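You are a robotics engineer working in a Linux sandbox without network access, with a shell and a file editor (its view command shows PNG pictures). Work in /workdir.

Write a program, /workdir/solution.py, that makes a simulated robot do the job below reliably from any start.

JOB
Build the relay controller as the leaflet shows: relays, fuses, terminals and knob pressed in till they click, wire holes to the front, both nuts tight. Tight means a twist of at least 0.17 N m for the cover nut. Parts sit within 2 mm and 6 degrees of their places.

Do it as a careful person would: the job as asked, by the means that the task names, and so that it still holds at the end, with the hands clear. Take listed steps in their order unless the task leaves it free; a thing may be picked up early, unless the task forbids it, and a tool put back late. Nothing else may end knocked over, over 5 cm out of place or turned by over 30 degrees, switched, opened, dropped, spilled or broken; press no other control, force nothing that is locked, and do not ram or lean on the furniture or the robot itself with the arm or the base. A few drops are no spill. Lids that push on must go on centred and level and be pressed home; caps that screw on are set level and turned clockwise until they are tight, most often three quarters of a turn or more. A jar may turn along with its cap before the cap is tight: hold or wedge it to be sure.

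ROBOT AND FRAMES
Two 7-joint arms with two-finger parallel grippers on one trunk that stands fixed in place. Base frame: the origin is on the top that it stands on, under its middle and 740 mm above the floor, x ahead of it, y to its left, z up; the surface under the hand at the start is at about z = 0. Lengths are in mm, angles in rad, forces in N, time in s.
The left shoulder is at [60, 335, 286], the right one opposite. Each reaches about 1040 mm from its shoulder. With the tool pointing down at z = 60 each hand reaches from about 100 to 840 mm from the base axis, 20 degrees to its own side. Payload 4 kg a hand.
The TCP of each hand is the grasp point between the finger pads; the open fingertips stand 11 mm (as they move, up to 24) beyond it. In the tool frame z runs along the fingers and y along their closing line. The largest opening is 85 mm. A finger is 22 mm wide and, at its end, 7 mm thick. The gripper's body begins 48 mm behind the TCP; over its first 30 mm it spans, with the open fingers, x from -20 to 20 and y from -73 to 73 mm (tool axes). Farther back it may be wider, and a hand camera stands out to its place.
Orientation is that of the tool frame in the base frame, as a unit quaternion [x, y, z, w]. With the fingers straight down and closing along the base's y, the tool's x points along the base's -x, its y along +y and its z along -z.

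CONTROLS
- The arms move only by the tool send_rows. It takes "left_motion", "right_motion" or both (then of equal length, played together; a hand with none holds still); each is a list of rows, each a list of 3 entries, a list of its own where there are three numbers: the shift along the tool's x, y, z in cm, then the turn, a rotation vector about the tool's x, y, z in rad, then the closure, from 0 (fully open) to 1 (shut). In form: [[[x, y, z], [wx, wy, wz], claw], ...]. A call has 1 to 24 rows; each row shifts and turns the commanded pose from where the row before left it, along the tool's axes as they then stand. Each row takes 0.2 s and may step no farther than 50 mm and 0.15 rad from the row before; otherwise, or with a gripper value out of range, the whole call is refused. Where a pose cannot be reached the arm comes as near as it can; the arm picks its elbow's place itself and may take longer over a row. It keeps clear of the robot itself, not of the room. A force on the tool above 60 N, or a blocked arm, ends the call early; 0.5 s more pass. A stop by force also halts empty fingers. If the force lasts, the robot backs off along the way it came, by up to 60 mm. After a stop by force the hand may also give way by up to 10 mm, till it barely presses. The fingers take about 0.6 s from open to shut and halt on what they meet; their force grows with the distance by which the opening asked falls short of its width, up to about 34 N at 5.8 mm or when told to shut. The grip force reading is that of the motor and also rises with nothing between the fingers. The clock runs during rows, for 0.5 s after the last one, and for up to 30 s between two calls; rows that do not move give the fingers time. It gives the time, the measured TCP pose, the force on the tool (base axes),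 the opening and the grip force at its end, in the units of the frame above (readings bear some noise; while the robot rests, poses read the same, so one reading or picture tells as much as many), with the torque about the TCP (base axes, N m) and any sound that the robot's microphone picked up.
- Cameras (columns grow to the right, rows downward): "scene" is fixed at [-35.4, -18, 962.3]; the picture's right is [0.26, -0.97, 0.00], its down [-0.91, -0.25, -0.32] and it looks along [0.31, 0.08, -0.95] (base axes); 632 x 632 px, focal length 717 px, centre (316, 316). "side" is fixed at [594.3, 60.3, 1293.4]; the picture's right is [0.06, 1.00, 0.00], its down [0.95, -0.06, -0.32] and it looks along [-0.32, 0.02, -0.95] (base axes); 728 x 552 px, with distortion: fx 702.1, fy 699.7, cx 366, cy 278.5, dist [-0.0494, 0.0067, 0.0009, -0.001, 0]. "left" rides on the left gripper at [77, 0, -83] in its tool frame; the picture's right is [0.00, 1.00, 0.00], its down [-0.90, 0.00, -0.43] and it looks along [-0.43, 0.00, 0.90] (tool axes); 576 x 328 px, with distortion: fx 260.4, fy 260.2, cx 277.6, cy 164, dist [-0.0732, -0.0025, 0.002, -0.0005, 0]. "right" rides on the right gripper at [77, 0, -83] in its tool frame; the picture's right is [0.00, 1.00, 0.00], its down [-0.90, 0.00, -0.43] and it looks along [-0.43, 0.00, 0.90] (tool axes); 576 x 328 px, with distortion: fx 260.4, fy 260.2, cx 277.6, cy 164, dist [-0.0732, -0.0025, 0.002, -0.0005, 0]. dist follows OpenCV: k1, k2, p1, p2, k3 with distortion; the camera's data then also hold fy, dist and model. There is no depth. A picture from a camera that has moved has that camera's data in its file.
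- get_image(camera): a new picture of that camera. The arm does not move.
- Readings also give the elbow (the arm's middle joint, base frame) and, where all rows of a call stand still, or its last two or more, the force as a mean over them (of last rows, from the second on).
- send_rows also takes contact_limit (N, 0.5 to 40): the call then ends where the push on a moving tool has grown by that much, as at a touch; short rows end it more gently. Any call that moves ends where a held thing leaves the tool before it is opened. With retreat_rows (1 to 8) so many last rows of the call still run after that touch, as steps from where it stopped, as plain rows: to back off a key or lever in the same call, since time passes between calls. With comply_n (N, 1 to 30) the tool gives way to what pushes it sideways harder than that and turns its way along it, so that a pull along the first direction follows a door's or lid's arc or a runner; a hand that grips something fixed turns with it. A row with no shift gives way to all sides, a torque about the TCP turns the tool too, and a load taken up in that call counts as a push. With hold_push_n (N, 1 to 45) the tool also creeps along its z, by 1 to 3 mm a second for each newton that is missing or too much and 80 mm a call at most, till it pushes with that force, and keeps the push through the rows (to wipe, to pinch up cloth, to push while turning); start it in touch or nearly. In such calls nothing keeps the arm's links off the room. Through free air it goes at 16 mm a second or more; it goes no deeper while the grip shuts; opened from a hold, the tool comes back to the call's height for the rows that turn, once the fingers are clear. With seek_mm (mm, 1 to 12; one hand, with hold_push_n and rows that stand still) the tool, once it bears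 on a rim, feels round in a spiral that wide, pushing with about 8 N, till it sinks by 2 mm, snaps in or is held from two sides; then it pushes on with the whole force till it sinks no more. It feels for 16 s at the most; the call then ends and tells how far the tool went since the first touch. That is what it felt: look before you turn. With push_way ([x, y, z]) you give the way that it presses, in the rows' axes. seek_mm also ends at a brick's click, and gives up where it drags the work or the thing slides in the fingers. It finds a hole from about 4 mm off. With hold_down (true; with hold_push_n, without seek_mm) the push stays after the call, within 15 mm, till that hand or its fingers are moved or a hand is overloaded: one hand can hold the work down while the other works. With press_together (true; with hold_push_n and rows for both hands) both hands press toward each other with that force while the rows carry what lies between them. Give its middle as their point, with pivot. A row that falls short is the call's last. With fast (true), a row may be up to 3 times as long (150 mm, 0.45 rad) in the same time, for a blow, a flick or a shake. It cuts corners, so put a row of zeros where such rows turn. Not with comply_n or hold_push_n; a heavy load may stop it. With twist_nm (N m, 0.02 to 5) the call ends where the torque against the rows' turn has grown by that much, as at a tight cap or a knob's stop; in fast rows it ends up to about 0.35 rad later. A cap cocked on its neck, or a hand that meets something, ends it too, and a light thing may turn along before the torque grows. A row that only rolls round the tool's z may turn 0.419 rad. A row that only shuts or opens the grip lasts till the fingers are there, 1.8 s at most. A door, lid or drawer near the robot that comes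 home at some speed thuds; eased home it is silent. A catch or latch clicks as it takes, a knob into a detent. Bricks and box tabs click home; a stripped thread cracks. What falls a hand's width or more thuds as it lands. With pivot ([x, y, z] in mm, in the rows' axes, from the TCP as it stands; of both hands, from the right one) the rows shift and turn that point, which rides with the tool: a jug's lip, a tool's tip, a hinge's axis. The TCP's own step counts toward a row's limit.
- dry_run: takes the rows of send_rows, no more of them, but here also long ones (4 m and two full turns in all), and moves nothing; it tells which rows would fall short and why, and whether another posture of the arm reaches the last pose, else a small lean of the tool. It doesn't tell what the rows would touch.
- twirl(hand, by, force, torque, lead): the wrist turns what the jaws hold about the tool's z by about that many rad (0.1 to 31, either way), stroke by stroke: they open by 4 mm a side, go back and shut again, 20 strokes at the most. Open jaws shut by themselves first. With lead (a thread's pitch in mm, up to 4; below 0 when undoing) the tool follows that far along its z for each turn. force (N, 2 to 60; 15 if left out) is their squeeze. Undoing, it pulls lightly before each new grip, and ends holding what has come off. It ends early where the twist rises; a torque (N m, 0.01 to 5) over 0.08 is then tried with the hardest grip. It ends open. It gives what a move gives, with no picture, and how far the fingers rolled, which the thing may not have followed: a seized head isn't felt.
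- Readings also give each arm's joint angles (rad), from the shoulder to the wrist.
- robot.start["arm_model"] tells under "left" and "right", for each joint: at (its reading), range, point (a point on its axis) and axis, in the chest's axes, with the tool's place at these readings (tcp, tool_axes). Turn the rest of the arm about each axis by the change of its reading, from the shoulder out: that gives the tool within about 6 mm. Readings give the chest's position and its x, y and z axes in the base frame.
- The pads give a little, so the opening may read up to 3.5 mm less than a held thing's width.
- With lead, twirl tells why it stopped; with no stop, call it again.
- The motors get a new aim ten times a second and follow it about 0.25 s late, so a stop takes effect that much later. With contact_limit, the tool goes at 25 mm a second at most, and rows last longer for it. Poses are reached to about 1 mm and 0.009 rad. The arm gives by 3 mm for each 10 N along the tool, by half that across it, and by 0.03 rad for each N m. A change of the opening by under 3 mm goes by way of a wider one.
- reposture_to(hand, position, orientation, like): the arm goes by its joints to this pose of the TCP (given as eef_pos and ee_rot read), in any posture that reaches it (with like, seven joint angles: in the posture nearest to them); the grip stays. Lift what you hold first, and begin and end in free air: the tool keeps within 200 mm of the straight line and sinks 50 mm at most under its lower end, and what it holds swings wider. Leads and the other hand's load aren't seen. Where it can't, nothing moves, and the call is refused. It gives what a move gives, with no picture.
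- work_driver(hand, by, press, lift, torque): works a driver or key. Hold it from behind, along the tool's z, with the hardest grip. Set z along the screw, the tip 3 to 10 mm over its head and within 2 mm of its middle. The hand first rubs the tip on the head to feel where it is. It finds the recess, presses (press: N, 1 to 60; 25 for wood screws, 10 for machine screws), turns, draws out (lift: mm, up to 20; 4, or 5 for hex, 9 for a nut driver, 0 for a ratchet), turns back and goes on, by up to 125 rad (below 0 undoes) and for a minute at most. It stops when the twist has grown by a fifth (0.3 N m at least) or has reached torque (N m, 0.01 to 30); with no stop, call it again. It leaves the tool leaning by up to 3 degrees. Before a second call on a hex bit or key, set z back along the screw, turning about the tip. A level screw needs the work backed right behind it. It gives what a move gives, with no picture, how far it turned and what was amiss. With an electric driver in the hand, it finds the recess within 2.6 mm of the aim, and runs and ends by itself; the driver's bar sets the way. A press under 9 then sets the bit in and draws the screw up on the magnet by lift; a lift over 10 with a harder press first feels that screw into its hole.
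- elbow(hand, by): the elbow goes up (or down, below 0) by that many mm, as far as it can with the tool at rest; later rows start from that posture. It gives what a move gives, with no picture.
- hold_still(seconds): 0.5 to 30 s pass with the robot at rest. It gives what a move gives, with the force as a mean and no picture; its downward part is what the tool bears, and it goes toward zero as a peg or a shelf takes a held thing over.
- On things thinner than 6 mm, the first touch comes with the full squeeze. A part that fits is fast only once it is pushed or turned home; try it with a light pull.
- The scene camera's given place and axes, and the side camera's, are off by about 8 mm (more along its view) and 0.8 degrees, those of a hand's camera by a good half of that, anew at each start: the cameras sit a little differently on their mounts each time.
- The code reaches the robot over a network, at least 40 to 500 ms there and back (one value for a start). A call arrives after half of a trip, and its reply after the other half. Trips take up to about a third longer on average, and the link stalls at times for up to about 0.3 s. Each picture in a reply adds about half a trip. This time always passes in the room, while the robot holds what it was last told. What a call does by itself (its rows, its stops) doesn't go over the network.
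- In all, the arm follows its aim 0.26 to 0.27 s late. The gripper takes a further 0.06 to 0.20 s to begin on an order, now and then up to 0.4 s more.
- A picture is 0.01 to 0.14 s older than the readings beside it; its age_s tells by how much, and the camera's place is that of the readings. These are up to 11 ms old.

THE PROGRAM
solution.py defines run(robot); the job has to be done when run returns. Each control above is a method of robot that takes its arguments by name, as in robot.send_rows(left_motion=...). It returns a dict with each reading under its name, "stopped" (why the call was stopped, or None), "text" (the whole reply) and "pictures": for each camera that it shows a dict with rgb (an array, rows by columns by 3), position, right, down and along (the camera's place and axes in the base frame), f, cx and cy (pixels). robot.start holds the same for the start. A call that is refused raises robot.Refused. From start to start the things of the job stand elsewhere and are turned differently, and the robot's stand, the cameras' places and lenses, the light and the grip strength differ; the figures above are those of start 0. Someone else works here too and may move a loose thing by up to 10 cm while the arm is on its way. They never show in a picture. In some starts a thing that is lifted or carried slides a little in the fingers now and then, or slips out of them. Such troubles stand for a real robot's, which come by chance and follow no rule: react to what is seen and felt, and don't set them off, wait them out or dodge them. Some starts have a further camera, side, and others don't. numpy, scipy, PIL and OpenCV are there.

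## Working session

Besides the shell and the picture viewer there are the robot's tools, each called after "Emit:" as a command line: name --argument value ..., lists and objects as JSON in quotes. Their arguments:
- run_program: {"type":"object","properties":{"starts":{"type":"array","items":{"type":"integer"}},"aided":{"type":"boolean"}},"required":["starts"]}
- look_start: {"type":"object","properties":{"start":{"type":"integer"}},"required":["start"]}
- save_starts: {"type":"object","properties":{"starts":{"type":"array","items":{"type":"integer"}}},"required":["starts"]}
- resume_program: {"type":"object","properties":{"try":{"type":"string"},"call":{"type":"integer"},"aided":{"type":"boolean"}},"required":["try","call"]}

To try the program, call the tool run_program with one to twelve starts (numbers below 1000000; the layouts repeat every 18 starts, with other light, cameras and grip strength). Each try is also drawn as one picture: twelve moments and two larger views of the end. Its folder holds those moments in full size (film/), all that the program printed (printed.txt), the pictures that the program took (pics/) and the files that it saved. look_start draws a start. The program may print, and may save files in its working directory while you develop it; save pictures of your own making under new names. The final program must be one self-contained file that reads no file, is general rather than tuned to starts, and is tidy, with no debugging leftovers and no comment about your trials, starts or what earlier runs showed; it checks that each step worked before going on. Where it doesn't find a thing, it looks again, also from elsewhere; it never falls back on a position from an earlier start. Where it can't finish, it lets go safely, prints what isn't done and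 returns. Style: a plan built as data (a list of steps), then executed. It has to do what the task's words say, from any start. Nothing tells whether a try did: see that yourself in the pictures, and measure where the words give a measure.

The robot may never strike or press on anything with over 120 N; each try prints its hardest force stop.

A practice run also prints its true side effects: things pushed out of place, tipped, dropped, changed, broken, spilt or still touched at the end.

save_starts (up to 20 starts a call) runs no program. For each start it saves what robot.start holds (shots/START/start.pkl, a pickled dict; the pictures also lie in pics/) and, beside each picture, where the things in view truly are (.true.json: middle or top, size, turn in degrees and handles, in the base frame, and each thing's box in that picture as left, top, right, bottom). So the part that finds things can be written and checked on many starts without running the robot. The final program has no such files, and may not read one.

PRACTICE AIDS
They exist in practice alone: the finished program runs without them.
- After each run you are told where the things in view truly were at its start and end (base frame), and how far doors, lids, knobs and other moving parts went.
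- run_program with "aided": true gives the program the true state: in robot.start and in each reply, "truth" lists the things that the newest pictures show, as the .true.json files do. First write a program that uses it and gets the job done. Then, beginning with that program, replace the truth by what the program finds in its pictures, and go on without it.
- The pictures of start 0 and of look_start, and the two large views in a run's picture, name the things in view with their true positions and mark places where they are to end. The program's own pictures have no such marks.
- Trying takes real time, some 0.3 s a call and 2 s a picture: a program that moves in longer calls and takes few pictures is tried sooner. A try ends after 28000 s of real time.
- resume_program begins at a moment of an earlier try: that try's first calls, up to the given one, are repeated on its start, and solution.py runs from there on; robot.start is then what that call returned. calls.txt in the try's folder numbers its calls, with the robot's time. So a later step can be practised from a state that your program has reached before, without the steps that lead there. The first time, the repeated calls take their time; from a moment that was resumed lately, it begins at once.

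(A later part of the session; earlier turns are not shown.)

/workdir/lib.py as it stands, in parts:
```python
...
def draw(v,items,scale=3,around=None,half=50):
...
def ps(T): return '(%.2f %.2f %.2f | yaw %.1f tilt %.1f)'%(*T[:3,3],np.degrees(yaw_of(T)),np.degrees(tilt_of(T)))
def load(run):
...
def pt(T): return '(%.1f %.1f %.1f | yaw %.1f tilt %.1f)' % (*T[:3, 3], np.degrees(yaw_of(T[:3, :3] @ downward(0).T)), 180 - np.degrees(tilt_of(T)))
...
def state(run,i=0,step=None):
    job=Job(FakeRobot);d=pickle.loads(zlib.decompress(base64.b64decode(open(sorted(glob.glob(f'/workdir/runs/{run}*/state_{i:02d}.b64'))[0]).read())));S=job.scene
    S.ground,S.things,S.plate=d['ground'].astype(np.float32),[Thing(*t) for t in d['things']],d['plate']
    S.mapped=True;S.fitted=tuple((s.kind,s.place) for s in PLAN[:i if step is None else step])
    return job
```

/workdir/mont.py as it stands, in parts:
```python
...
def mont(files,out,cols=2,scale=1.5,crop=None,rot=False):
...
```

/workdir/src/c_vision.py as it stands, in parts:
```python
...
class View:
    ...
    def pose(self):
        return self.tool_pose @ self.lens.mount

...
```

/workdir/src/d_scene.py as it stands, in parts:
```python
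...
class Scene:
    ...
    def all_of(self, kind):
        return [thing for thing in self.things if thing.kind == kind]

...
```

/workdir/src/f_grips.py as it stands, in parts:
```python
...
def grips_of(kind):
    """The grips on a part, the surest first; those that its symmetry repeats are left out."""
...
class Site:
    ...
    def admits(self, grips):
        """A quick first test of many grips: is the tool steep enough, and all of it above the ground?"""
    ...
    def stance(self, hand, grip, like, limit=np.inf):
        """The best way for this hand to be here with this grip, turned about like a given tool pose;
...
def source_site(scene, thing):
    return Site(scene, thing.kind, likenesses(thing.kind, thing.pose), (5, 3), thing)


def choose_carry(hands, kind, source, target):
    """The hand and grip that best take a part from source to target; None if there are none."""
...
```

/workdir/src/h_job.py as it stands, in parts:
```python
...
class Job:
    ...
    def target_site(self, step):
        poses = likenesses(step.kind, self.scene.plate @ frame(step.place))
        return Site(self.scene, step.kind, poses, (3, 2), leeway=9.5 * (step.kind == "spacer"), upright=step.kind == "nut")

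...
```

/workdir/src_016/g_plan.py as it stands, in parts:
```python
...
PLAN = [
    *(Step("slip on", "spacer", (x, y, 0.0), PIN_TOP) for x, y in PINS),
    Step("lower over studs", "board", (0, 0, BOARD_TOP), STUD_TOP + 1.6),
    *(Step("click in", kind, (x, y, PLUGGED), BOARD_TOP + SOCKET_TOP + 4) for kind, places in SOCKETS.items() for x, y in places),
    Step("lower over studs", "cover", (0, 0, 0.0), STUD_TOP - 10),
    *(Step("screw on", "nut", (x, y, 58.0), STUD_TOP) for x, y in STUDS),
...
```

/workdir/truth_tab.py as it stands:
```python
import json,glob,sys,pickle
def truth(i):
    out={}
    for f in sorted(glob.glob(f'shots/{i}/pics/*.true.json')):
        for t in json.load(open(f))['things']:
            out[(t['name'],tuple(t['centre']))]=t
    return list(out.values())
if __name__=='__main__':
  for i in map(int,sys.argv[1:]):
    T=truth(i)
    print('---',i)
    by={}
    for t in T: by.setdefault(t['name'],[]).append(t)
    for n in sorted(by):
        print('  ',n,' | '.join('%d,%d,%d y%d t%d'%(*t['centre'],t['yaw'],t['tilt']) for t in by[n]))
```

```bash
cd /workdir && awk '/===== 5 /,/===== 8 /' runs/019_start73/log.txt | grep -E 'truth|found|carry|seen relay|load|TROUBLE|DROP|=====|PIC' | cut -c1-220 | head -120
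```

```text
===== 5 relay (0, -9, 19.4)
carry True right 0.53 (-0.0 -0.0 44.4 | yaw 90.0 tilt 0.0) w16 c0.00 at (410.3 -205.0 58.4 | yaw -90.3 tilt 0.0) to (329.4 61.4 79.6 | yaw -90.2 tilt 0.0)
      truth plug-in relay [410.0, -85.0, 26.0] -90.0 0
      truth plug-in relay [410.0, -145.0, 26.0] -90.0 0
      truth plug-in relay [410.0, -205.0, 26.0] -90.0 0
   #168 r PIC 45
   #170 r PIC 46
found relay 0.72 (409.78 -204.51 14.00 | yaw -0.7 tilt 0.0) moved [-0.49  0.53 -0.  ] 
carry True right 0.53 (-0.0 -0.0 44.4 | yaw 90.0 tilt 0.0) w16 c0.00 at (409.8 -204.5 58.4 | yaw -90.7 tilt 0.0) to (329.4 61.4 79.6 | yaw -90.2 tilt 0.0)
  TEST DROP relay at (371.5 -71.7 150.2 | yaw -90.6 tilt 0.2)
TROUBLE relay the relay has slipped out of the fingers
      truth plug-in relay [372.0, -72.0, 31.0] -91.0 0
   #183 l PIC 47
   #185 l PIC 48
   #187 l PIC 49
   #189 l PIC 50
   #191 l PIC 51
   #194 r PIC 52
   #196 r PIC 53
   #198 r PIC 54
   #200 r PIC 55
   #202 r PIC 56
seen relay 0.74 [ 410.07 -144.29   28.5 ] (410.07 -144.29 14.00 | yaw 178.0 tilt 0.0) 
seen relay 0.70 [409.35 -85.15  28.5 ] (409.35 -85.15 14.00 | yaw 1.1 tilt 0.0) 
seen relay 0.66 [370.6  -72.65  28.5 ] (370.60 -72.65 14.00 | yaw 0.1 tilt 0.0) 
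carry True right 0.41 (-0.0 -0.0 44.4 | yaw 90.0 tilt 0.0) w16 c0.00 at (410.1 -144.3 58.4 | yaw -92.0 tilt 0.0) to (329.9 61.8 79.6 | yaw -90.2 tilt 0.0)
   #204 r PIC 57
   #206 r PIC 58
found relay 0.70 (409.78 -144.66 14.00 | yaw -0.5 tilt 0.0) moved [-0.29 -0.37 -0.  ] 
carry True right 0.41 (-0.0 -0.0 44.4 | yaw 90.0 tilt 0.0) w16 c0.00 at (409.8 -144.7 58.4 | yaw -90.5 tilt 0.0) to (329.9 61.8 79.6 | yaw -90.2 tilt 0.0)
   #216 r PIC 59
load relay 0.76 swung 0.74 -1.3  slide [-2.39 -0.06  3.13] across -0.23 along 3.93 turn [-0.2  -0.39  0.33]
===== 6 relay (0, 18, 19.4)
carry True right 0.36 (-0.0 -0.0 44.4 | yaw 90.0 tilt 0.0) w16 c0.00 at (409.3 -85.1 58.4 | yaw -88.9 tilt 0.0) to (329.9 88.7 79.6 | yaw -90.2 tilt 0.0)
      truth plug-in relay [330.0, 62.0, 47.0] -90.0 0
   #226 r PIC 60
   #228 r PIC 61
found relay 0.73 (409.77 -84.29 14.00 | yaw 0.0 tilt 0.0) moved [ 0.42  0.86 -0.  ] 
carry True right 0.36 (-0.0 -0.0 44.4 | yaw 90.0 tilt 0.0) w16 c0.00 at (409.8 -84.3 58.4 | yaw -90.0 tilt 0.0) to (329.9 88.7 79.6 | yaw -90.2 tilt 0.0)
   #235 r PIC 62
load relay 0.76 swung 0.76 -0.6  slide [-3.19 -0.02  3.83] across -0.52 along 4.96 turn [-0.07 -0.3   0.16]
===== 7 relay (0, 45, 19.4)
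carry False right 22.91 (-11.3 0.0 40.2 | yaw 0.0 tilt 32.0) w20 c1.13 at (359.3 -72.7 54.2 | yaw 0.1 tilt 32.0) to (351.8 -352.2 19.3 | yaw -60.0 tilt 58.0)
      truth plug-in relay [330.0, 89.0, 47.0] -90.0 0
   #247 r PIC 63
   #249 r PIC 64
   #251 r PIC 65
found relay 0.51 (373.31 -73.82 14.00 | yaw -1.2 tilt 0.0) moved [ 2.72 -1.17  0.  ] 
carry False right 22.11 (-11.3 0.0 40.2 | yaw 0.0 tilt 32.0) w20 c1.13 at (362.0 -73.6 54.2 | yaw -1.2 tilt 32.0) to (351.8 -352.2 19.3 | yaw -60.0 tilt 58.0)
      truth plug-in relay [342.0, -332.0, 57.0] -149.0 89
   #259 r PIC 66
load relay 0.54 swung 0.58 -26.9  slide [-4.42  0.06  0.13] across -3.63 along 2.52 turn [ 0.18 -0.96  0.04]
carry False right 13.33 (19.6 0.0 0.5 | yaw 0.0 tilt 135.0) w20 c1.72 at (332.0 -317.9 27.6 | yaw 120.0 tilt 45.0) to (344.0 -330.9 28.5 | yaw -165.0 tilt 45.0)
      truth plug-in relay [337.0, -329.0, 8.0] -149.0 90
   #273 r PIC 67
   #275 r PIC 68
   #279 r PIC 69
found relay 0.67 (330.99 -317.81 8.00 | yaw -59.6 tilt 90.0) moved [-0.68 -0.32 -0.  ] 
carry False right 13.33 (19.6 0.0 0.5 | yaw 0.0 tilt 135.0) w20 c1.72 at (331.2 -318.3 27.6 | yaw 120.4 tilt 45.0) to (344.0 -330.9 28.5 | yaw -165.0 tilt 45.0)
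      truth plug-in relay [325.0, -335.0, 66.0] -75.0 180
   #292 r PIC 70
load relay 0.52 swung 0.52 -1.9  slide [-1.08  0.09  3.11] across 1.01 along 3.13 turn [-0.06  0.01  0.15]
carry False right 9.11 (-0.0 -18.3 -3.8 | yaw 90.0 tilt 135.0) w16 c1.50 at (329.7 -353.7 32.8 | yaw -75.0 tilt 45.0) to (157.0 -95.7 28.3 | yaw -90.0 tilt 45.0)
      truth plug-in relay [325.0, -336.0, 17.0] -75.0 180
   #300 r PIC 71
   #302 r PIC 72
   #304 r PIC 73
found relay 0.62 (325.34 -335.82 -0.00 | yaw 15.3 tilt 0.0) moved [ 0.34  0.18 -0.  ] 
carry True right 1.86 (-0.0 -0.0 46.4 | yaw 90.0 tilt 0.0) w16 c0.40 at (325.3 -335.8 46.4 | yaw -74.7 tilt 0.0) to (330.1 116.2 81.6 | yaw -90.3 tilt 0.0)
   #306 r PIC 74
   #308 r PIC 75
found relay 0.61 (325.20 -335.70 -0.00 | yaw 15.3 tilt 0.0) moved [-0.14  0.13  0.  ] 
carry True right 1.86 (-0.0 -0.0 46.4 | yaw 90.0 tilt 0.0) w16 c0.40 at (325.2 -335.7 46.4 | yaw -74.7 tilt 0.0) to (330.1 116.2 81.6 | yaw -90.3 tilt 0.0)
   #320 r PIC 76
load relay 0.71 swung 0.71 -0.1  slide [-3.04  0.14  4.43] across -0.05 along 5.37 turn [0.22 0.07 0.39]
      truth plug-in relay [330.0, 88.0, 47.0] -90.0 0
      truth plug-in relay [331.0, 61.0, 47.0] -90.0 0
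   #333 r PIC 77
load relay 0.71 swung 0.71 -5.3  slide [-5.27  0.13  5.16] across -1.48 along 7.23 turn [ 0.13 -0.42  0.57]
   #342 r PIC 78
load relay 0.58 swung 0.69 -7.6  slide [-5.98 -0.04  9.94] across 0.72 along 11.58 turn [ 0.02  0.   -0.05]
TROUBLE relay the relay does not go into its place
      truth plug-in relay [323.0, -337.0, 72.0] -75.0 166
   #352 r PIC 79
load relay 0.55 swung 0.75 -10.1 SWUNG slide [-7.19 -0.01  6.4 ] across -2.28 along 9.35 turn [ -0.08 -10.12   0.19]
   #360 l PIC 80
   #362 l PIC 81
   #364 l PIC 82
   #366 l PIC 83
   #368 l PIC 84
   #371 r PIC 85
   #373 r PIC 86
   #375 r PIC 87
   #377 r PIC 88
   #379 r PIC 89
seen relay 0.75 [ 322.92 -333.56   14.5 ] (322.92 -333.56 -0.00 | yaw 17.9 tilt 0.0) 
carry True left 2.76 (0.0 4.8 42.0 | yaw 90.0 tilt 10.0) w16 c0.26 at (321.4 -328.9 42.0 | yaw 107.9 tilt 10.0) to (330.1 120.3 77.2 | yaw 89.9 tilt 10.0)
   #383 l PIC 90
found relay 0.64 (323.33 -333.20 -0.00 | yaw 15.6 tilt 0.0) moved [0.42 0.37 0.  ] 
carry True left 2.76 (0.0 4.8 42.0 | yaw 90.0 tilt 10.0) w16 c0.26 at (322.0 -328.5 42.0 | yaw 105.6 tilt 10.0) to (330.1 120.3 77.2 | yaw 89.9 tilt 10.0)
   #391 l PIC 91
load relay 0.58 swung 0.61 -1.2  slide [-1.31  0.14  3.64] across 1.01 along 3.74 turn [ 0.36 -0.37  0.32]
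   #401 l PIC 92
load relay 0.59 swung 0.57 -2.2  slide [-3.21  0.14  4.89] across 0.15 along 5.84 turn [0.16 0.36 0.58]
   #414 l PIC 93
load relay 0.57 swung 0.60 -3.2  slide [-2.81  0.08  4.27] across 0.13 along 5.11 turn [0.04 0.18 0.45]
TROUBLE relay the relay does not go into its place
      truth plug-in relay [322.0, -332.0, 70.0] -74.0 179
   #424 l PIC 94
load relay 0.72 swung 0.71 -2.2  slide [-1.62  0.17  2.79] across 0.26 along 3.22 turn [ 0.49 -0.43 -0.01]
      truth plug-in relay [324.0, -334.0, 17.0] -74.0 180
   #434 l PIC 95
   #436 l PIC 96
   #438 l PIC 97
   #440 l PIC 98
   #442 l PIC 99
   #445 r PIC 100
   #447 r PIC 101
   #449 r PIC 102
   #451 r PIC 103
```

```bash
cd /workdir && awk '/===== 12 /,/===== 13 /' runs/019_start85/log.txt | grep -E 'truth|found|carry|seen supply|load|TROUBLE|DROP|=====|search|in place' | cut -c1-220 | head -70; awk '/===== 12 /,/===== 13 /' runs/019_start85/log.txt | grep -E 'PIC|TROUBLE' | awk '{printf "%s ", ($3=="PIC") ? $2 $4 : "|"}'
```

```text
===== 12 supply terminal (35, 30, 19.4)
carry True left 0.98 (-0.0 -0.0 39.0 | yaw 90.0 tilt 0.0) w14 c0.00 at (239.5 -104.5 53.0 | yaw 92.1 tilt 0.0) to (314.6 199.2 74.2 | yaw 89.8 tilt 0.0)
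      truth supply terminal [240.0, -105.0, 25.0] -90.0 0
found supply terminal 0.72 (240.06 -104.94 14.00 | yaw -0.5 tilt 0.0) moved [ 0.53 -0.43 -0.  ] 
carry True left 0.98 (-0.0 -0.0 39.0 | yaw 90.0 tilt 0.0) w14 c0.00 at (240.1 -104.9 53.0 | yaw 89.5 tilt 0.0) to (314.6 199.2 74.2 | yaw 89.8 tilt 0.0)
  TEST DROP supply terminal at (239.8 -106.0 143.1 | yaw 89.5 tilt 0.4)
TROUBLE supply terminal the supply terminal has slipped out of the fingers
      truth supply terminal [207.0, -128.0, 20.0] -90.0 113
in place supply terminal 5 None
TROUBLE supply terminal no supply terminal is in sight
seen supply terminal 0.42 [ 203.92 -127.65   15.  ] (190.92 -127.80 15.00 | yaw -179.4 tilt 90.0) 
carry False left 10.57 (19.9 0.0 3.0 | yaw 0.0 tilt 90.0) w16 c2.13 at (193.9 -127.8 34.9 | yaw -179.4 tilt 0.0) to (434.0 -203.3 26.9 | yaw 120.0 tilt 0.0)
search supply terminal 8 0.38 (216.49 -128.68 23.90 | yaw 1.1 tilt 109.0)
TROUBLE supply terminal the supply terminal is no longer where it was
in place supply terminal 5 None
seen supply terminal 0.41 [ 302.02 -106.5    27.  ] (302.02 -106.50 14.00 | yaw -20.6 tilt 0.0) 
carry True left 1.25 (0.0 4.0 37.0 | yaw 90.0 tilt 0.0) w14 c0.16 at (303.4 -102.8 51.0 | yaw 69.4 tilt 0.0) to (315.0 203.1 72.1 | yaw 89.7 tilt 0.0)
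search supply terminal 8
TROUBLE supply terminal the supply terminal is no longer where it was
in place supply terminal 6 None
search supply terminal 488
seen supply terminal 0.42 [ 203.94 -127.93   15.  ] (190.94 -128.10 15.00 | yaw -179.3 tilt 90.0) 
carry False right 10.44 (21.1 0.0 20.0 | yaw 0.0 tilt 45.0) w16 c2.29 at (210.9 -127.8 36.1 | yaw -179.3 tilt 45.0) to (442.5 -218.1 28.1 | yaw 120.0 tilt 45.0)
search supply terminal 8 0.39 (216.30 -128.41 22.99 | yaw 0.1 tilt 109.2)
TROUBLE supply terminal the supply terminal is no longer where it was
in place supply terminal 5 None
TROUBLE supply terminal no supply terminal is in sight
in place supply terminal 6 None
seen supply terminal 0.40 [ 204.89 -126.92   21.  ] (191.92 -126.15 21.00 | yaw 176.6 tilt 90.0) 
seen supply terminal 0.42 [ 203.67 -110.51   21.  ] (203.67 -110.51 8.00 | yaw 167.3 tilt 0.0) 
carry True right 4.31 (-0.0 -10.2 41.2 | yaw 90.0 tilt 20.0) w14 c1.19 at (205.9 -100.5 49.2 | yaw -102.7 tilt 20.0) to (315.0 189.6 76.2 | yaw 89.8 tilt 20.0)
search supply terminal 8
TROUBLE supply terminal the supply terminal is no longer where it was
in place supply terminal 5 None
TROUBLE supply terminal no supply terminal is in sight
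l86 l87 | l88 l89 l90 l91 l92 r93 r94 r95 r96 r97 l98 l99 l100 l101 l102 | l103 l104 l105 l106 l107 r108 r109 r110 r111 r112 l113 l114 l115 l116 l117 r118 r119 r120 r121 r122 l123 l124 | l125 l126 l127 l128 l129 r130 r131 r132 r133 r134 l135 l136 l137 l138 l139 l140 l141 | l142 l143 l144 l145 l146 r147 r148 r149 r150 r151 l152 l153 l154 l155 l156 r157 r158 r159 r160 r161 r162 r163 r164 r165 r166 r167 r168 r169 r170 | l171 l172 l173 l174 l175 r176 r177 r178 r179 r180 l181 l182 l183 l184 l185 | l186 l187 l188 l189 l190 r191 r192 r193 r194 r195 l196 l197 l198 l199 l200 r201 r202 r203 r204 r205 r206 r207 r208 r209 r210 r211 r212 r213 | l214 l215 l216 l217 l218 r219 r220 r221 r222 r223 l224 l225 l226 l227 l228 | 
```

```bash
cd /workdir && awk '/===== 13 /,/===== 14 /' runs/019_start77/log.txt | grep -E 'truth|found|carry|seen cover|load|TROUBLE|DROP|=====|search|in place|left the tool' | cut -c1-220 | head -70; awk '/===== 13 /,/===== 14 /' runs/019_start77/log.txt | grep -E 'PIC|TROUBLE' | awk '{printf "%s ", ($3=="PIC") ? $2 $4 : "|"}'; cat mont.py
```

```text
===== 13 cover (0, 0, 0.0)
carry True left 1.77 (0.0 4.0 68.3 | yaw 90.0 tilt 0.0) w45 c1.27 at (423.7 286.2 76.1 | yaw 96.0 tilt 0.0) to (330.2 73.8 84.0 | yaw 90.0 tilt 0.0)
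      truth controller cover [424.0, 282.0, 37.0] -84.0 0
found cover 0.85 (423.87 282.26 7.65 | yaw 5.9 tilt 0.0) moved [-0.28  0.04 -0.19] 
carry True left 1.77 (0.0 4.0 68.3 | yaw 90.0 tilt 0.0) w45 c1.27 at (423.5 286.2 75.9 | yaw 95.9 tilt 0.0) to (330.2 73.8 84.0 | yaw 90.0 tilt 0.0)
   #918 l t2169 n11 (340.0 94.1 175.6 | yaw 90.2 tilt 0.6) F [ 0.5  0.  -0.1] w0.1  stopped in row 11 (left hand): the held thing left the tool
TROUBLE cover the cover has slipped out of the fingers
      truth controller cover [394.0, 224.0, 48.0] -85.0 8
seen cover 0.47 [393.66 224.6   47.24] (393.66 224.60 18.24 | yaw 4.5 tilt 0.0) 
carry True left 1.75 (0.0 4.0 68.3 | yaw 90.0 tilt 0.0) w45 c1.27 at (393.3 228.6 86.5 | yaw 94.5 tilt 0.0) to (330.6 74.2 84.0 | yaw 89.9 tilt 0.0)
TROUBLE cover the cover is no longer where it was
seen cover 0.68 [394.03 226.34  44.95] (394.03 226.34 15.95 | yaw 7.4 tilt 0.0) 
carry True left 1.85 (0.0 4.0 68.3 | yaw 90.0 tilt 0.0) w45 c1.27 at (393.5 230.3 84.2 | yaw 97.4 tilt 0.0) to (330.6 74.4 84.0 | yaw 89.9 tilt 0.0)
TROUBLE cover the cover is no longer where it was
TROUBLE cover no cover is in sight
TROUBLE cover no cover is in sight
TROUBLE cover no cover is in sight
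TROUBLE cover no cover is in sight
seen cover 0.69 [392.62 225.73  45.44] (392.62 225.73 16.44 | yaw 2.2 tilt 0.0) 
carry True left 1.83 (0.0 4.0 68.3 | yaw 90.0 tilt 0.0) w45 c1.27 at (392.5 229.7 84.7 | yaw 92.2 tilt 0.0) to (330.6 74.3 83.9 | yaw 90.0 tilt 0.0)
TROUBLE cover the cover is no longer where it was
l253 l254 l255 | l256 l257 l258 l259 l260 r261 r262 r263 r264 r265 l266 l267 l268 | l269 l270 l271 l272 l273 r274 r275 r276 r277 r278 l279 l280 l281 l282 l283 r284 r285 r286 r287 r288 l289 l290 l291 | l292 l293 l294 l295 l296 r297 r298 r299 r300 r301 l302 l303 l304 l305 l306 r307 r308 r309 r310 r311 | l312 l313 l314 l315 l316 r317 r318 r319 r320 r321 l322 l323 l324 l325 l326 r327 r328 r329 r330 r331 | l332 l333 l334 l335 l336 r337 r338 r339 r340 r341 l342 l343 l344 l345 l346 r347 r348 r349 r350 r351 | l352 l353 l354 l355 l356 r357 r358 r359 r360 r361 l362 l363 l364 l365 l366 r367 r368 r369 r370 r371 | l372 l373 l374 l375 l376 r377 r378 r379 r380 r381 l382 l383 l384 l385 l386 r387 r388 r389 r390 r391 l392 l393 l394 | import sys
from PIL import Image, ImageDraw
def mont(files,out,cols=2,scale=1.5,crop=None,rot=False):
    ims=[]
    for f in files:
        im=Image.open(f).convert('RGB') if isinstance(f,str) else Image.fromarray(f)
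        if crop: im=im.crop(crop)
        if rot: im=im.rotate(180)
        im=im.resize((int(im.width*scale),int(im.height*scale)),Image.BICUBIC)
        if isinstance(f,str): ImageDraw.Draw(im).text((3,3),f.split('/')[-1],fill=(255,255,0))
        ims.append(im)
    w=max(i.width for i in ims);h=max(i.height for i in ims)
    W=Image.new('RGB',(w*cols,h*((len(ims)+cols-1)//cols)))
    for i,im in enumerate(ims): W.paste(im,((i%cols)*w,(i//cols)*h))
    W.save(out)
if __name__=='__main__':
    run=sys.argv[1]; cols=int(sys.argv[2]); sc=float(sys.argv[3])
    import glob
    fs=[]
    for n in sys.argv[4:]:
        fs+=sorted(glob.glob(f'runs/{run}*/pics/{int(n):03d}_*.png'))
    mont(fs,'tmp/m.png',cols,sc)
```

```bash
cd /workdir && cat > tmp/a.py <<'E'
from lib import *
V=load('019_start85')
ims=[draw(V[i],[],4,(207,-128,20),45) for i in (91,93,96,123,124,169,170,212)]
V=load('019_start77')
ims+=[cv2.resize(draw(V[i],[],2,(394,224,48),130),(360,360),interpolation=cv2.INTER_AREA) for i in (257,260,267,268)]
mont(ims,'tmp/m.png',4,1)
E
PYTHONPATH=. python3 tmp/a.py
```

```text
Traceback (most recent call last):
  File "/workdir/tmp/a.py", line 1, in <module>
    from lib import *
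  File "/workdir/lib.py", line 3, in <module>
    for f in sorted(glob.glob('/workdir/src/[a-t]_*.py')): exec(compile(open(f).read(),f,'exec'))
                                                           ~~~~^^^^^^^^^^^^^^^^^^^^^^^^^^^^^^^^^^
  File "/workdir/src/a_geometry.py", line 7, in <module>
    import cv2
ModuleNotFoundError: No module named 'cv2'
```

View /workdir/tmp/m.png

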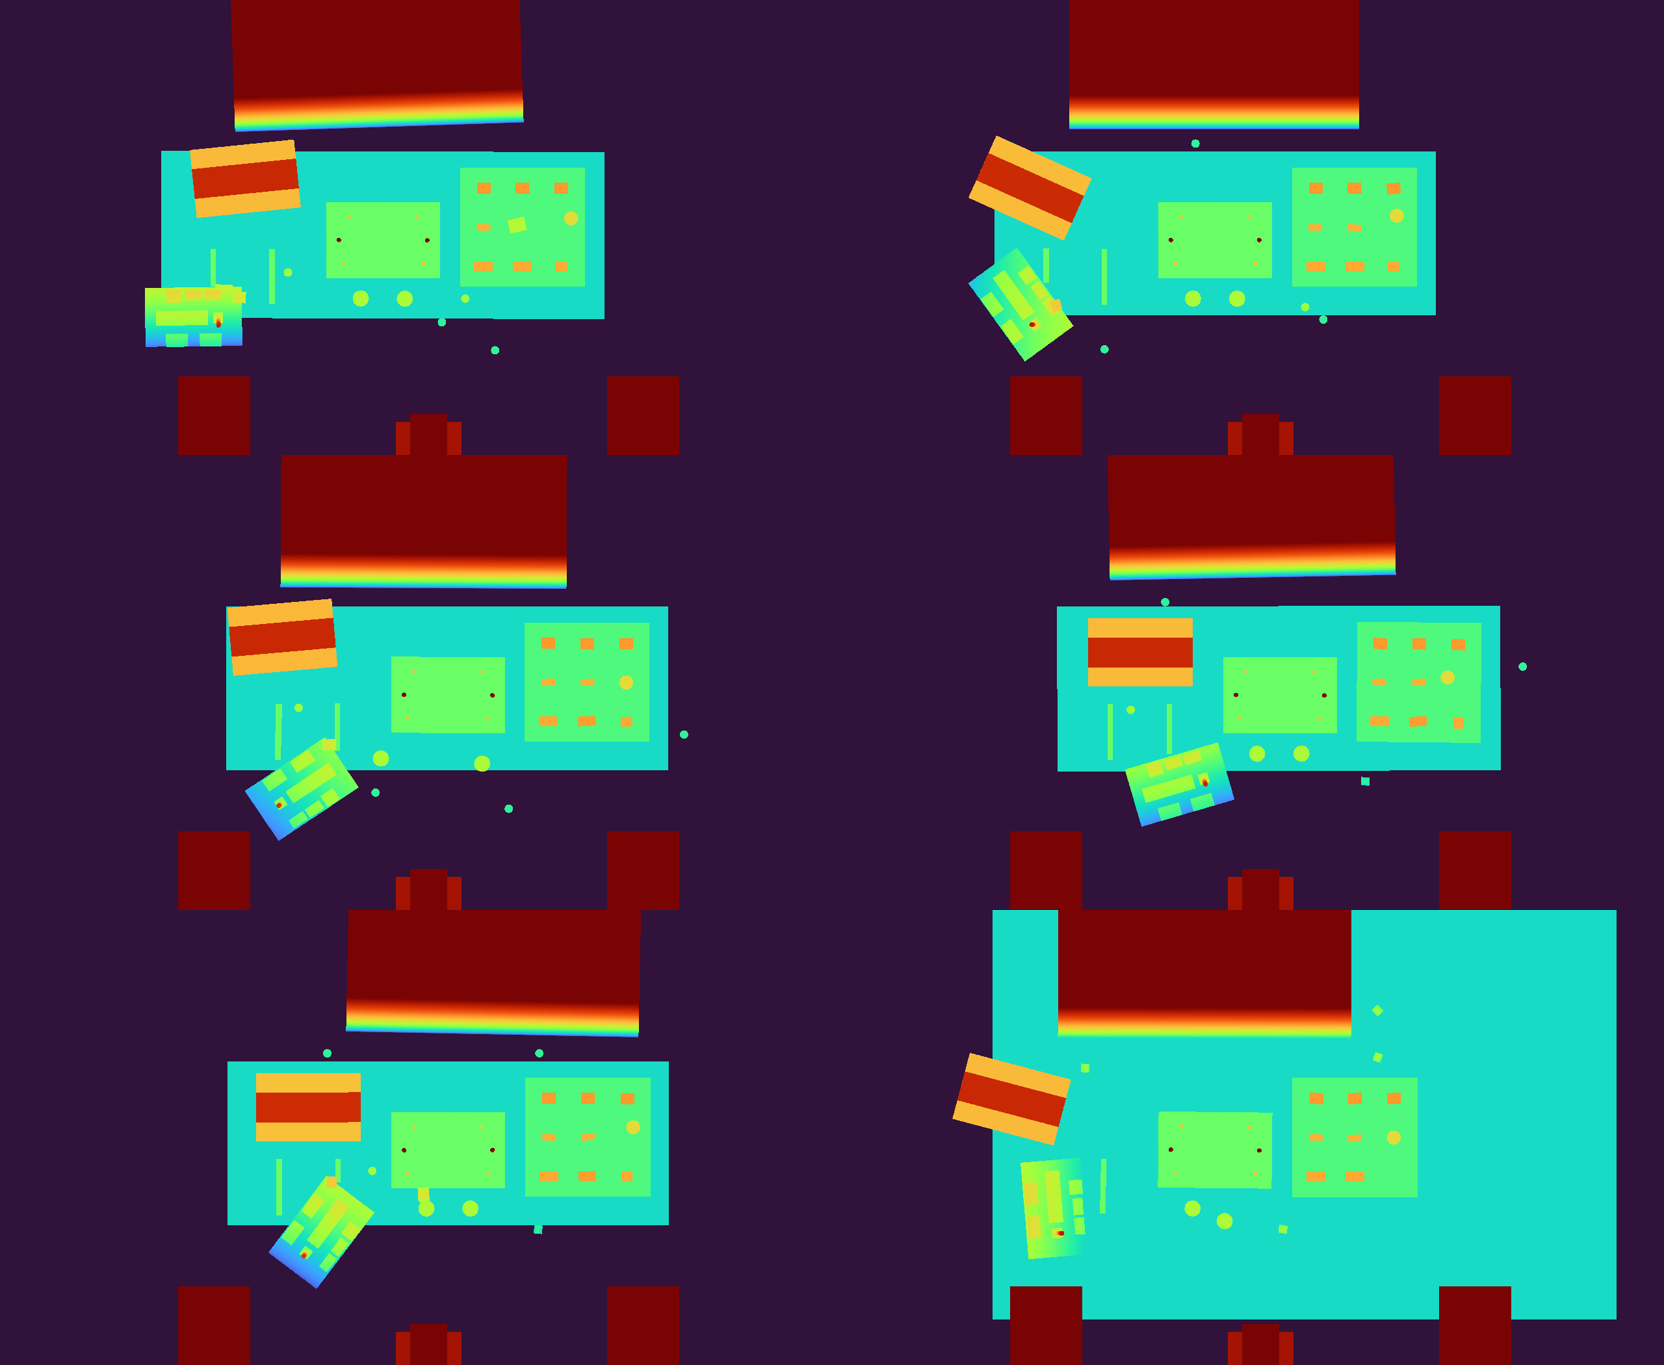

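```bash
cd /workdir && echo $PYTHONPATH && PYTHONPATH=$PYTHONPATH:. python3 tmp/a.py
```

```text
(no output)
```

View /workdir/tmp/m.png

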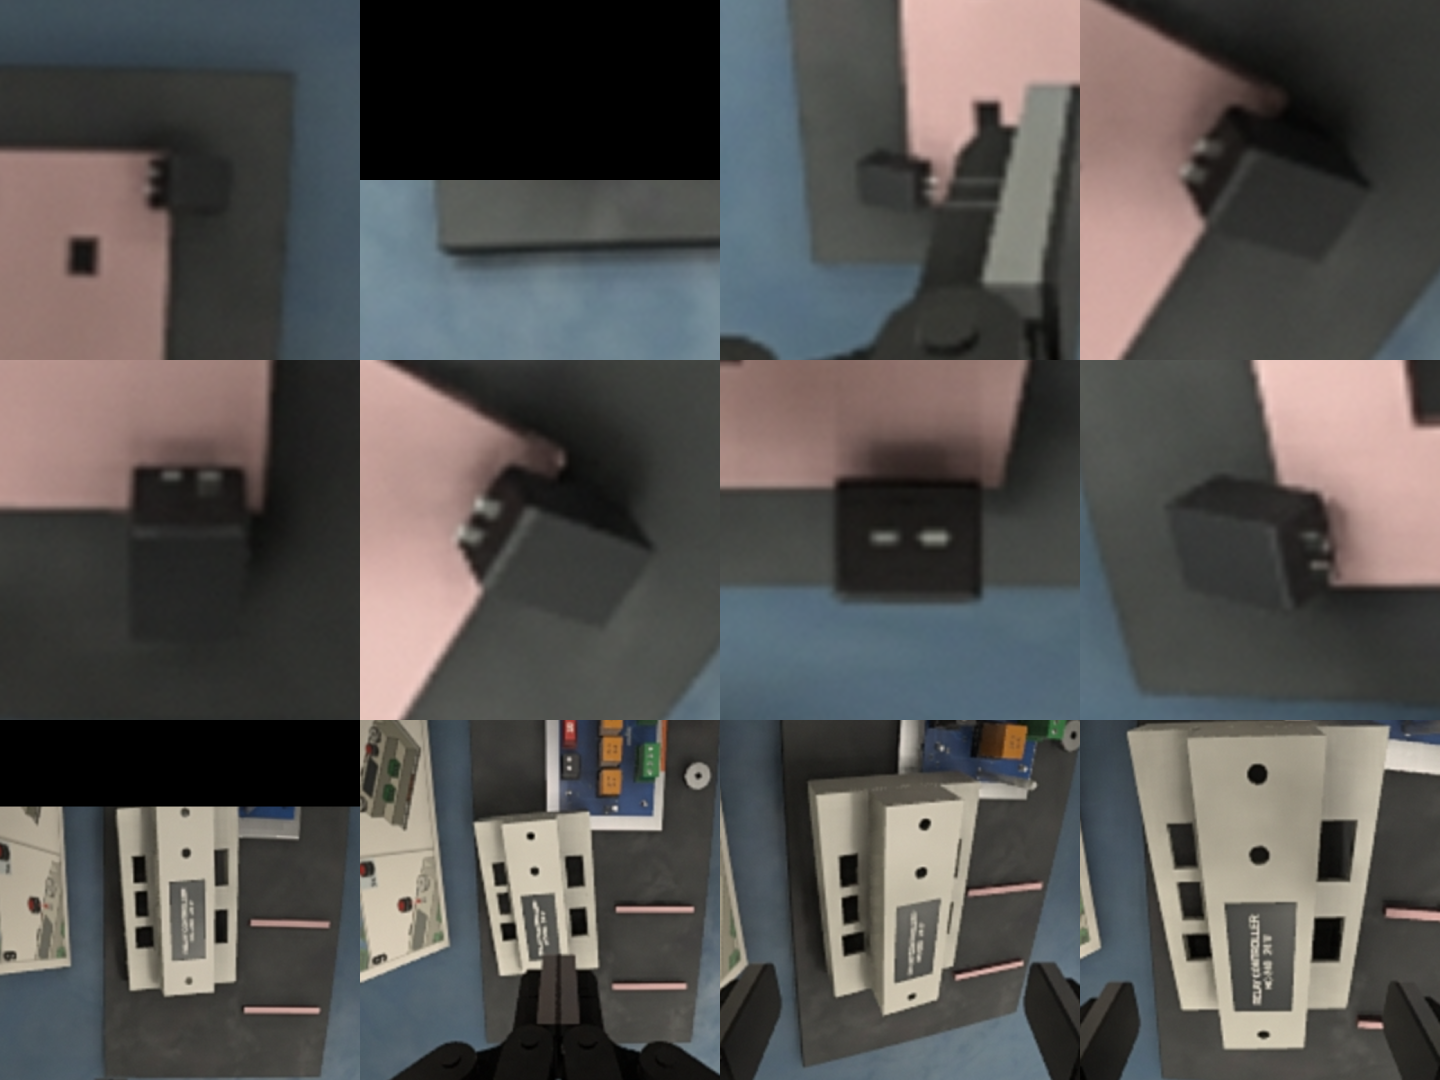

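```bash
cd /workdir && for s in 74 83 85 77; do echo "--- $s"; awk '/===== 4 /,/===== 5 /' runs/019_start$s/log.txt | grep -E 'truth|found|carry|seen board|load|TROUBLE|DROP|=====|left the tool|PIC' | grep -v 'PIC' | cut -c1-200 | head -32; done
```

```text
--- 74
===== 4 board (0, 0, 13.6)
carry True right 6.85 (36.0 2.7 29.3 | yaw -90.0 tilt 10.0) w14 c2.69 at (209.5 205.0 42.5 | yaw -175.8 tilt 19.7) to (367.0 -27.7 58.7 | yaw -90.5 tilt 10.0)
      truth controller board [204.0, 240.0, 41.0] -176.0 10
found board 0.60 (208.88 240.02 14.29 | yaw -85.9 tilt 9.7) moved [-0.21 -1.    1.24] 
carry True right 6.85 (36.0 2.7 29.3 | yaw -90.0 tilt 10.0) w14 c2.69 at (209.2 204.2 43.9 | yaw -175.9 tilt 19.7) to (367.0 -27.7 58.7 | yaw -90.5 tilt 10.0)
TROUBLE board the board cannot be fitted the way it is held
      truth controller board [204.0, 240.0, 90.0] -176.0 10
load board 0.75 swung 0.57 -3.4  slide [0.   0.07 0.59] across 0.37 along 0.42 turn [ 0.34 -0.06  0.14]
seen board 0.56 [208.61 240.92  17.94] (209.36 240.95 13.50 | yaw -85.8 tilt 9.6) 
carry True right 4.25 (35.0 34.0 28.3 | yaw -90.0 tilt 0.0) w19 c2.31 at (240.6 208.3 47.3 | yaw -175.8 tilt 9.6) to (365.0 4.5 57.7 | yaw -90.2 tilt 0.0)
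found board 0.60 (209.04 240.58 13.67 | yaw -85.8 tilt 9.5) moved [-0.32 -0.38  0.16] 
carry True right 4.25 (35.0 34.0 28.3 | yaw -90.0 tilt 0.0) w19 c2.31 at (240.3 207.9 47.4 | yaw -175.8 tilt 9.5) to (365.0 4.5 57.7 | yaw -90.2 tilt 0.0)
load board 0.65 swung 0.46 -5.3  slide [ 0.25  0.44 -0.17] across 0.05 along -0.39 turn [ 0.38  0.   -0.2 ]
===== 5 relay (0, -9, 19.4)
--- 83
===== 4 board (0, 0, 13.6)
carry True left 6.10 (-40.1 -26.0 25.9 | yaw 0.0 tilt 32.0) w33 c3.30 at (258.1 352.6 47.7 | yaw 155.0 tilt 20.3) to (289.6 43.9 55.3 | yaw -0.3 tilt 32.0)
      truth controller board [210.0, 346.0, 40.0] 65.0 12
found board 0.58 (215.60 344.13 13.39 | yaw 154.5 tilt 12.3) moved [-1.2  -0.56  0.11] 
carry True left 6.10 (-40.1 -26.0 25.9 | yaw 0.0 tilt 32.0) w33 c3.30 at (256.7 352.2 48.0 | yaw 155.0 tilt 19.9) to (289.6 43.9 55.3 | yaw -0.3 tilt 32.0)
TROUBLE board the board cannot be fitted the way it is held
      truth controller board [211.0, 345.0, 91.0] 65.0 11
load board 0.57 swung 0.51 15.6  slide [ 0.12  0.37 -0.26] across -0.07 along -0.22 turn [-0.83 -0.68 -0.03]
      truth controller board [210.0, 345.0, 41.0] 64.0 12
seen board 0.56 [215.42 344.82  17.17] (216.31 344.57 12.77 | yaw 153.7 tilt 11.8) 
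carry True left None at (215.4 344.8 17.2 | yaw 90.0 tilt 0.0) to None
found board 0.61 (215.82 343.89 12.96 | yaw 153.7 tilt 12.2) moved [-0.51 -0.65  0.18] 
carry True right 7.10 (-42.8 -26.0 26.0 | yaw 0.0 tilt 20.0) w33 c2.57 at (259.4 350.2 48.2 | yaw 154.1 tilt 8.1) to (287.4 44.6 55.4 | yaw -0.2 tilt 20.0)
found board 0.67 (215.89 344.21 13.27 | yaw 153.9 tilt 12.1) moved [0.07 0.3  0.32] 
carry True right 7.10 (-42.8 -26.0 26.0 | yaw 0.0 tilt 20.0) w33 c2.57 at (259.6 350.6 48.4 | yaw 154.3 tilt 8.4) to (287.4 44.6 55.4 | yaw -0.2 tilt 20.0)
load board 0.67 swung 0.45 6.9  slide [ 0.15  0.4  -0.18] across -0.02 along -0.17 turn [-0.2  -0.61 -0.26]
===== 5 relay (0, -9, 19.4)
--- 85
===== 4 board (0, 0, 13.6)
carry True left None at (199.5 480.5 17.9 | yaw 90.0 tilt 0.0) to None
      truth controller board [198.0, 482.0, 40.0] 117.0 6
found board 0.66 (197.70 478.98 12.45 | yaw -153.9 tilt 5.9) moved [-1.84 -1.1  -0.97] 
carry True left None at (197.7 479.4 16.9 | yaw 90.0 tilt 0.0) to None
TROUBLE board no grip on the board is free
seen board 0.62 [199.4  480.33  16.99] (199.38 479.84 12.52 | yaw -153.8 tilt 6.3) 
carry True left 4.14 (-35.0 -26.0 25.4 | yaw 0.0 tilt 0.0) w33 c1.60 at (219.4 521.2 33.4 | yaw -153.8 tilt 6.3) to (245.2 144.4 54.8 | yaw -0.0 tilt 0.0)
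found board 0.67 (197.45 478.57 12.35 | yaw -153.8 tilt 5.8) moved [-1.96 -1.31 -0.16] 
carry True left 4.14 (-35.0 -26.0 25.4 | yaw 0.0 tilt 0.0) w33 c1.60 at (217.3 519.7 33.7 | yaw -153.8 tilt 5.8) to (245.2 144.4 54.8 | yaw -0.0 tilt 0.0)
load board 0.69 swung 0.50 6.6  slide [ 0.68  0.03 -0.28] across 0.26 along -0.68 turn [-0.38 -0.1   0.41]
===== 5 relay (0, -9, 19.4)
--- 77
===== 4 board (0, 0, 13.6)
carry True left None at (209.9 361.2 17.0 | yaw 90.0 tilt 0.0) to None
      truth controller board [204.0, 361.0, 39.0] -89.0 14
found board 0.66 (210.91 361.18 12.11 | yaw 0.9 tilt 14.0) moved [-0.05  0.   -0.49] 
carry True left None at (209.8 361.2 16.5 | yaw 90.0 tilt 0.0) to None
TROUBLE board no grip on the board is free
seen board 0.60 [210.13 361.15  17.27] (211.20 361.16 12.90 | yaw 1.0 tilt 13.8) 
carry True left None at (210.1 361.1 17.3 | yaw 90.0 tilt 0.0) to None
found board 0.67 (210.80 361.12 11.86 | yaw 0.9 tilt 14.0) moved [-0.41 -0.05 -1.05] 
carry True left None at (209.7 361.1 16.2 | yaw 90.0 tilt 0.0) to None
TROUBLE board no grip on the board is free
seen board 0.60 [209.97 361.15  16.81] (211.04 361.16 12.44 | yaw 1.0 tilt 13.8) 
carry True left None at (210.0 361.1 16.8 | yaw 90.0 tilt 0.0) to None
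found board 0.67 (210.81 361.23 11.97 | yaw 0.9 tilt 14.0) moved [-0.24  0.06 -0.48] 
carry True left None at (209.7 361.2 16.3 | yaw 90.0 tilt 0.0) to None
TROUBLE board no grip on the board is free
seen board 0.60 [210.04 361.04  17.05] (211.11 361.05 12.68 | yaw 1.1 tilt 13.8) 
carry True left 6.79 (0.0 59.1 24.9 | yaw -90.0 tilt 51.0) w21 c4.06 at (204.0 420.0 36.7 | yaw -95.5 tilt 52.5) to (330.1 129.4 54.3 | yaw -90.0 tilt 51.0)
found board 0.64 (210.97 361.22 12.08 | yaw 0.9 tilt 14.1) moved [-0.16  0.13 -0.61] 
carry True left 6.79 (0.0 59.1 24.9 | yaw -90.0 tilt 51.0) w21 c4.06 at (204.0 420.0 36.6 | yaw -95.9 tilt 52.0) to (330.1 129.4 54.3 | yaw -90.0 tilt 51.0)
   #300 l t628 n14 (229.1 361.0 137.0 | yaw -95.0 tilt 51.7) F [-0.2  0.7 -0.2] w0.0  stopped in row 8 (left hand): the held thing left the tool
TROUBLE board the board has slipped out of the fingers
      truth controller board [209.0, 375.0, 40.0] -84.0 7
seen board 0.63 [210.83 373.43  16.93] (211.27 373.07 12.47 | yaw 5.7 tilt 7.3) 
carry True left 5.90 (0.0 62.5 26.1 | yaw -90.0 tilt 39.0) w21 c3.58 at (202.8 437.1 32.7 | yaw -86.1 tilt 44.4) to (330.0 132.9 55.5 | yaw -90.0 tilt 39.0)
found board 0.64 (211.13 373.11 11.87 | yaw 5.6 tilt 7.0) moved [-0.13  0.02 -0.6 ] 
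carry True left 5.90 (0.0 62.5 26.1 | yaw -90.0 tilt 39.0) w21 c3.58 at (202.8 437.0 32.5 | yaw -86.2 tilt 44.1) to (330.0 132.9 55.5 | yaw -90.0 tilt 39.0)
load board 0.54 swung 0.37 -6.0  slide [-0.2  -0.4   0.72] across 0.29 along 0.68 turn [ 0.44  0.35 -0.02]
===== 5 relay (0, -9, 19.4)
```

```bash
cd /workdir && cat > tmp/b.py <<'E'
from lib import *
from multiprocessing import Pool
def f(run):
    try: job=state(run,4)
    except Exception as e: return
    S=job.scene;th=S.all_of('board')[0];t=time.time()
    src,tg=source_site(S,th),job.target_site(PLAN[4])
    c=choose_carry(job.hands,'board',src,tg);t1=time.time()-t
    G=grips_of('board');G2=list(compress(G,src.admits(G)&tg.admits(G)));out=[]
    for g in G2:
        for h in job.hands:
            a=src.stance(h,g,h.at_ease)
            b=a and tg.stance(h,g,a.pose@g.pose)
            if b: out.append((g.cost+a.cost+b.cost,h.side,g,a.cost,b.cost))
    out.sort(key=lambda e:e[0])
    print(run,ps(th.pose),'now',c and '%.2f'%c.cost,'%.0fs'%t1,len(G),len(G2),'feasible',len(out),'%.0fs'%(time.time()-t),*['\n     %.2f %s %s w%.0f g%.2f a%.2f b%.2f'%(o[0],o[1],pt(o[2].pose),o[2].width,o[2].cost,o[3],o[4]) for o in out[:1]],flush=True)
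if __name__=='__main__':
    Pool(2).map(f,[os.path.basename(r) for r in sorted(glob.glob('runs/01[69]_*'))],1)
E
python3 tmp/b.py
```

```text
016_start55 (228.89 285.66 16.72 | yaw -173.9 tilt 15.9) now 6.36 4s 16536 10857 feasible 121 9s 
     5.01 right (-38.6 26.0 25.0 | yaw 0.0 tilt 10.0) w33 g1.86 a2.20 b0.94
016_start54 (222.93 266.89 15.12 | yaw 149.5 tilt 10.4) now 5.60 5s 16536 11570 feasible 247 11s 
     4.56 left (-42.8 -26.0 26.0 | yaw 0.0 tilt 20.0) w33 g2.57 a0.98 b1.01
016_start57 (231.92 369.79 14.51 | yaw -54.1 tilt 5.8) now None 0s 16536 13367 feasible 46 5s 
     4.44 left (36.0 4.2 28.1 | yaw 90.0 tilt 10.0) w14 g1.91 a1.50 b1.03
016_start58 (237.00 335.93 17.58 | yaw 12.3 tilt 5.6) now 6.13 0s 16536 10555 feasible 29 4s 
     5.38 right (36.0 -4.2 28.1 | yaw -90.0 tilt 10.0) w14 g1.91 a2.73 b0.74
016_start59 (212.54 361.79 12.89 | yaw 0.9 tilt 13.7) now None 0s 16536 10461 feasible 12 4s 
     6.22 left (0.0 62.5 26.1 | yaw -90.0 tilt 39.0) w21 g3.58 a1.41 b1.23
016_start65 (216.80 344.88 14.08 | yaw 154.7 tilt 11.9) now 7.49 0s 16536 11061 feasible 47 4s 
     5.76 left (-48.2 -26.0 25.6 | yaw 0.0 tilt 32.0) w33 g3.39 a0.83 b1.53
016_start66 (171.16 174.30 5.85 | yaw 117.3 tilt 3.3) now 3.35 0s 16536 8325 feasible 403 5s 
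     2.71 right (-35.0 26.0 25.4 | yaw 180.0 tilt 0.0) w33 g1.60 a0.63 b0.47
016_start67 (198.98 480.52 13.34 | yaw -154.4 tilt 7.3) now 5.80 1s 16536 7723 feasible 41 4s 
     3.73 left (-0.0 -9.2 28.6 | yaw 90.0 tilt 10.0) w21 g1.65 a1.28 b0.80
016_start70 (230.61 374.82 16.45 | yaw -46.7 tilt 10.2) now 6.07 0s 16536 12882 feasible 19 6s 
     5.42 left (0.0 4.1 27.0 | yaw -90.0 tilt 39.0) w21 g2.81 a1.28 b1.33
016_start69 (248.58 189.73 17.12 | yaw 37.0 tilt 0.6) now 2.07 0s 16536 12206 feasible 542 10s 
     2.07 right (0.0 -9.0 28.2 | yaw -90.0 tilt 0.0) w21 g0.99 a0.83 b0.25
016_start71 (234.93 216.46 17.83 | yaw -142.0 tilt 0.3) now 3.69 1s 16536 12752 feasible 617 8s 
     3.15 right (-35.0 26.0 25.4 | yaw 0.0 tilt 0.0) w33 g1.60 a1.01 b0.54
019_start72 (223.27 265.94 14.94 | yaw 149.4 tilt 10.5) now 6.05 0s 16536 11491 feasible 256 7s 
     4.50 left (-42.8 -26.0 26.0 | yaw 0.0 tilt 20.0) w33 g2.57 a0.97 b0.96
019_start73 (228.97 287.96 15.98 | yaw -174.0 tilt 16.1) now 6.47 0s 16536 10512 feasible 118 4s 
     5.29 right (-42.6 26.0 24.4 | yaw 0.0 tilt 10.0) w33 g2.19 a2.15 b0.95
019_start77 (210.95 361.18 12.59 | yaw 1.0 tilt 13.8) now None 0s 16536 10285 feasible 11 3s 
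     6.22 left (0.0 62.5 26.1 | yaw -90.0 tilt 39.0) w21 g3.58 a1.41 b1.23
019_start74 (209.09 241.05 13.06 | yaw -85.8 tilt 9.7) now 6.85 1s 16536 12193 feasible 181 6s 
     3.90 right (36.0 0.0 26.5 | yaw -90.0 tilt 0.0) w14 g1.20 a2.48 b0.22
019_start83 (216.77 344.71 13.27 | yaw 154.4 tilt 11.9) now 6.10 0s 16536 10636 feasible 50 3s 
     5.52 left (-43.7 -26.0 26.0 | yaw 0.0 tilt 32.0) w33 g3.21 a0.93 b1.38
019_start78 (184.35 194.70 10.22 | yaw -145.6 tilt 6.1) now 4.45 0s 16536 11662 feasible 316 6s 
     3.69 right (-35.0 26.0 25.4 | yaw 0.0 tilt 0.0) w33 g1.60 a1.54 b0.55
019_start85 (199.56 480.11 13.42 | yaw -154.2 tilt 5.6) now None 0s 16536 8398 feasible 21 4s 
     3.91 left (-0.0 -9.2 28.6 | yaw 90.0 tilt 10.0) w21 g1.65 a1.46 b0.80
```

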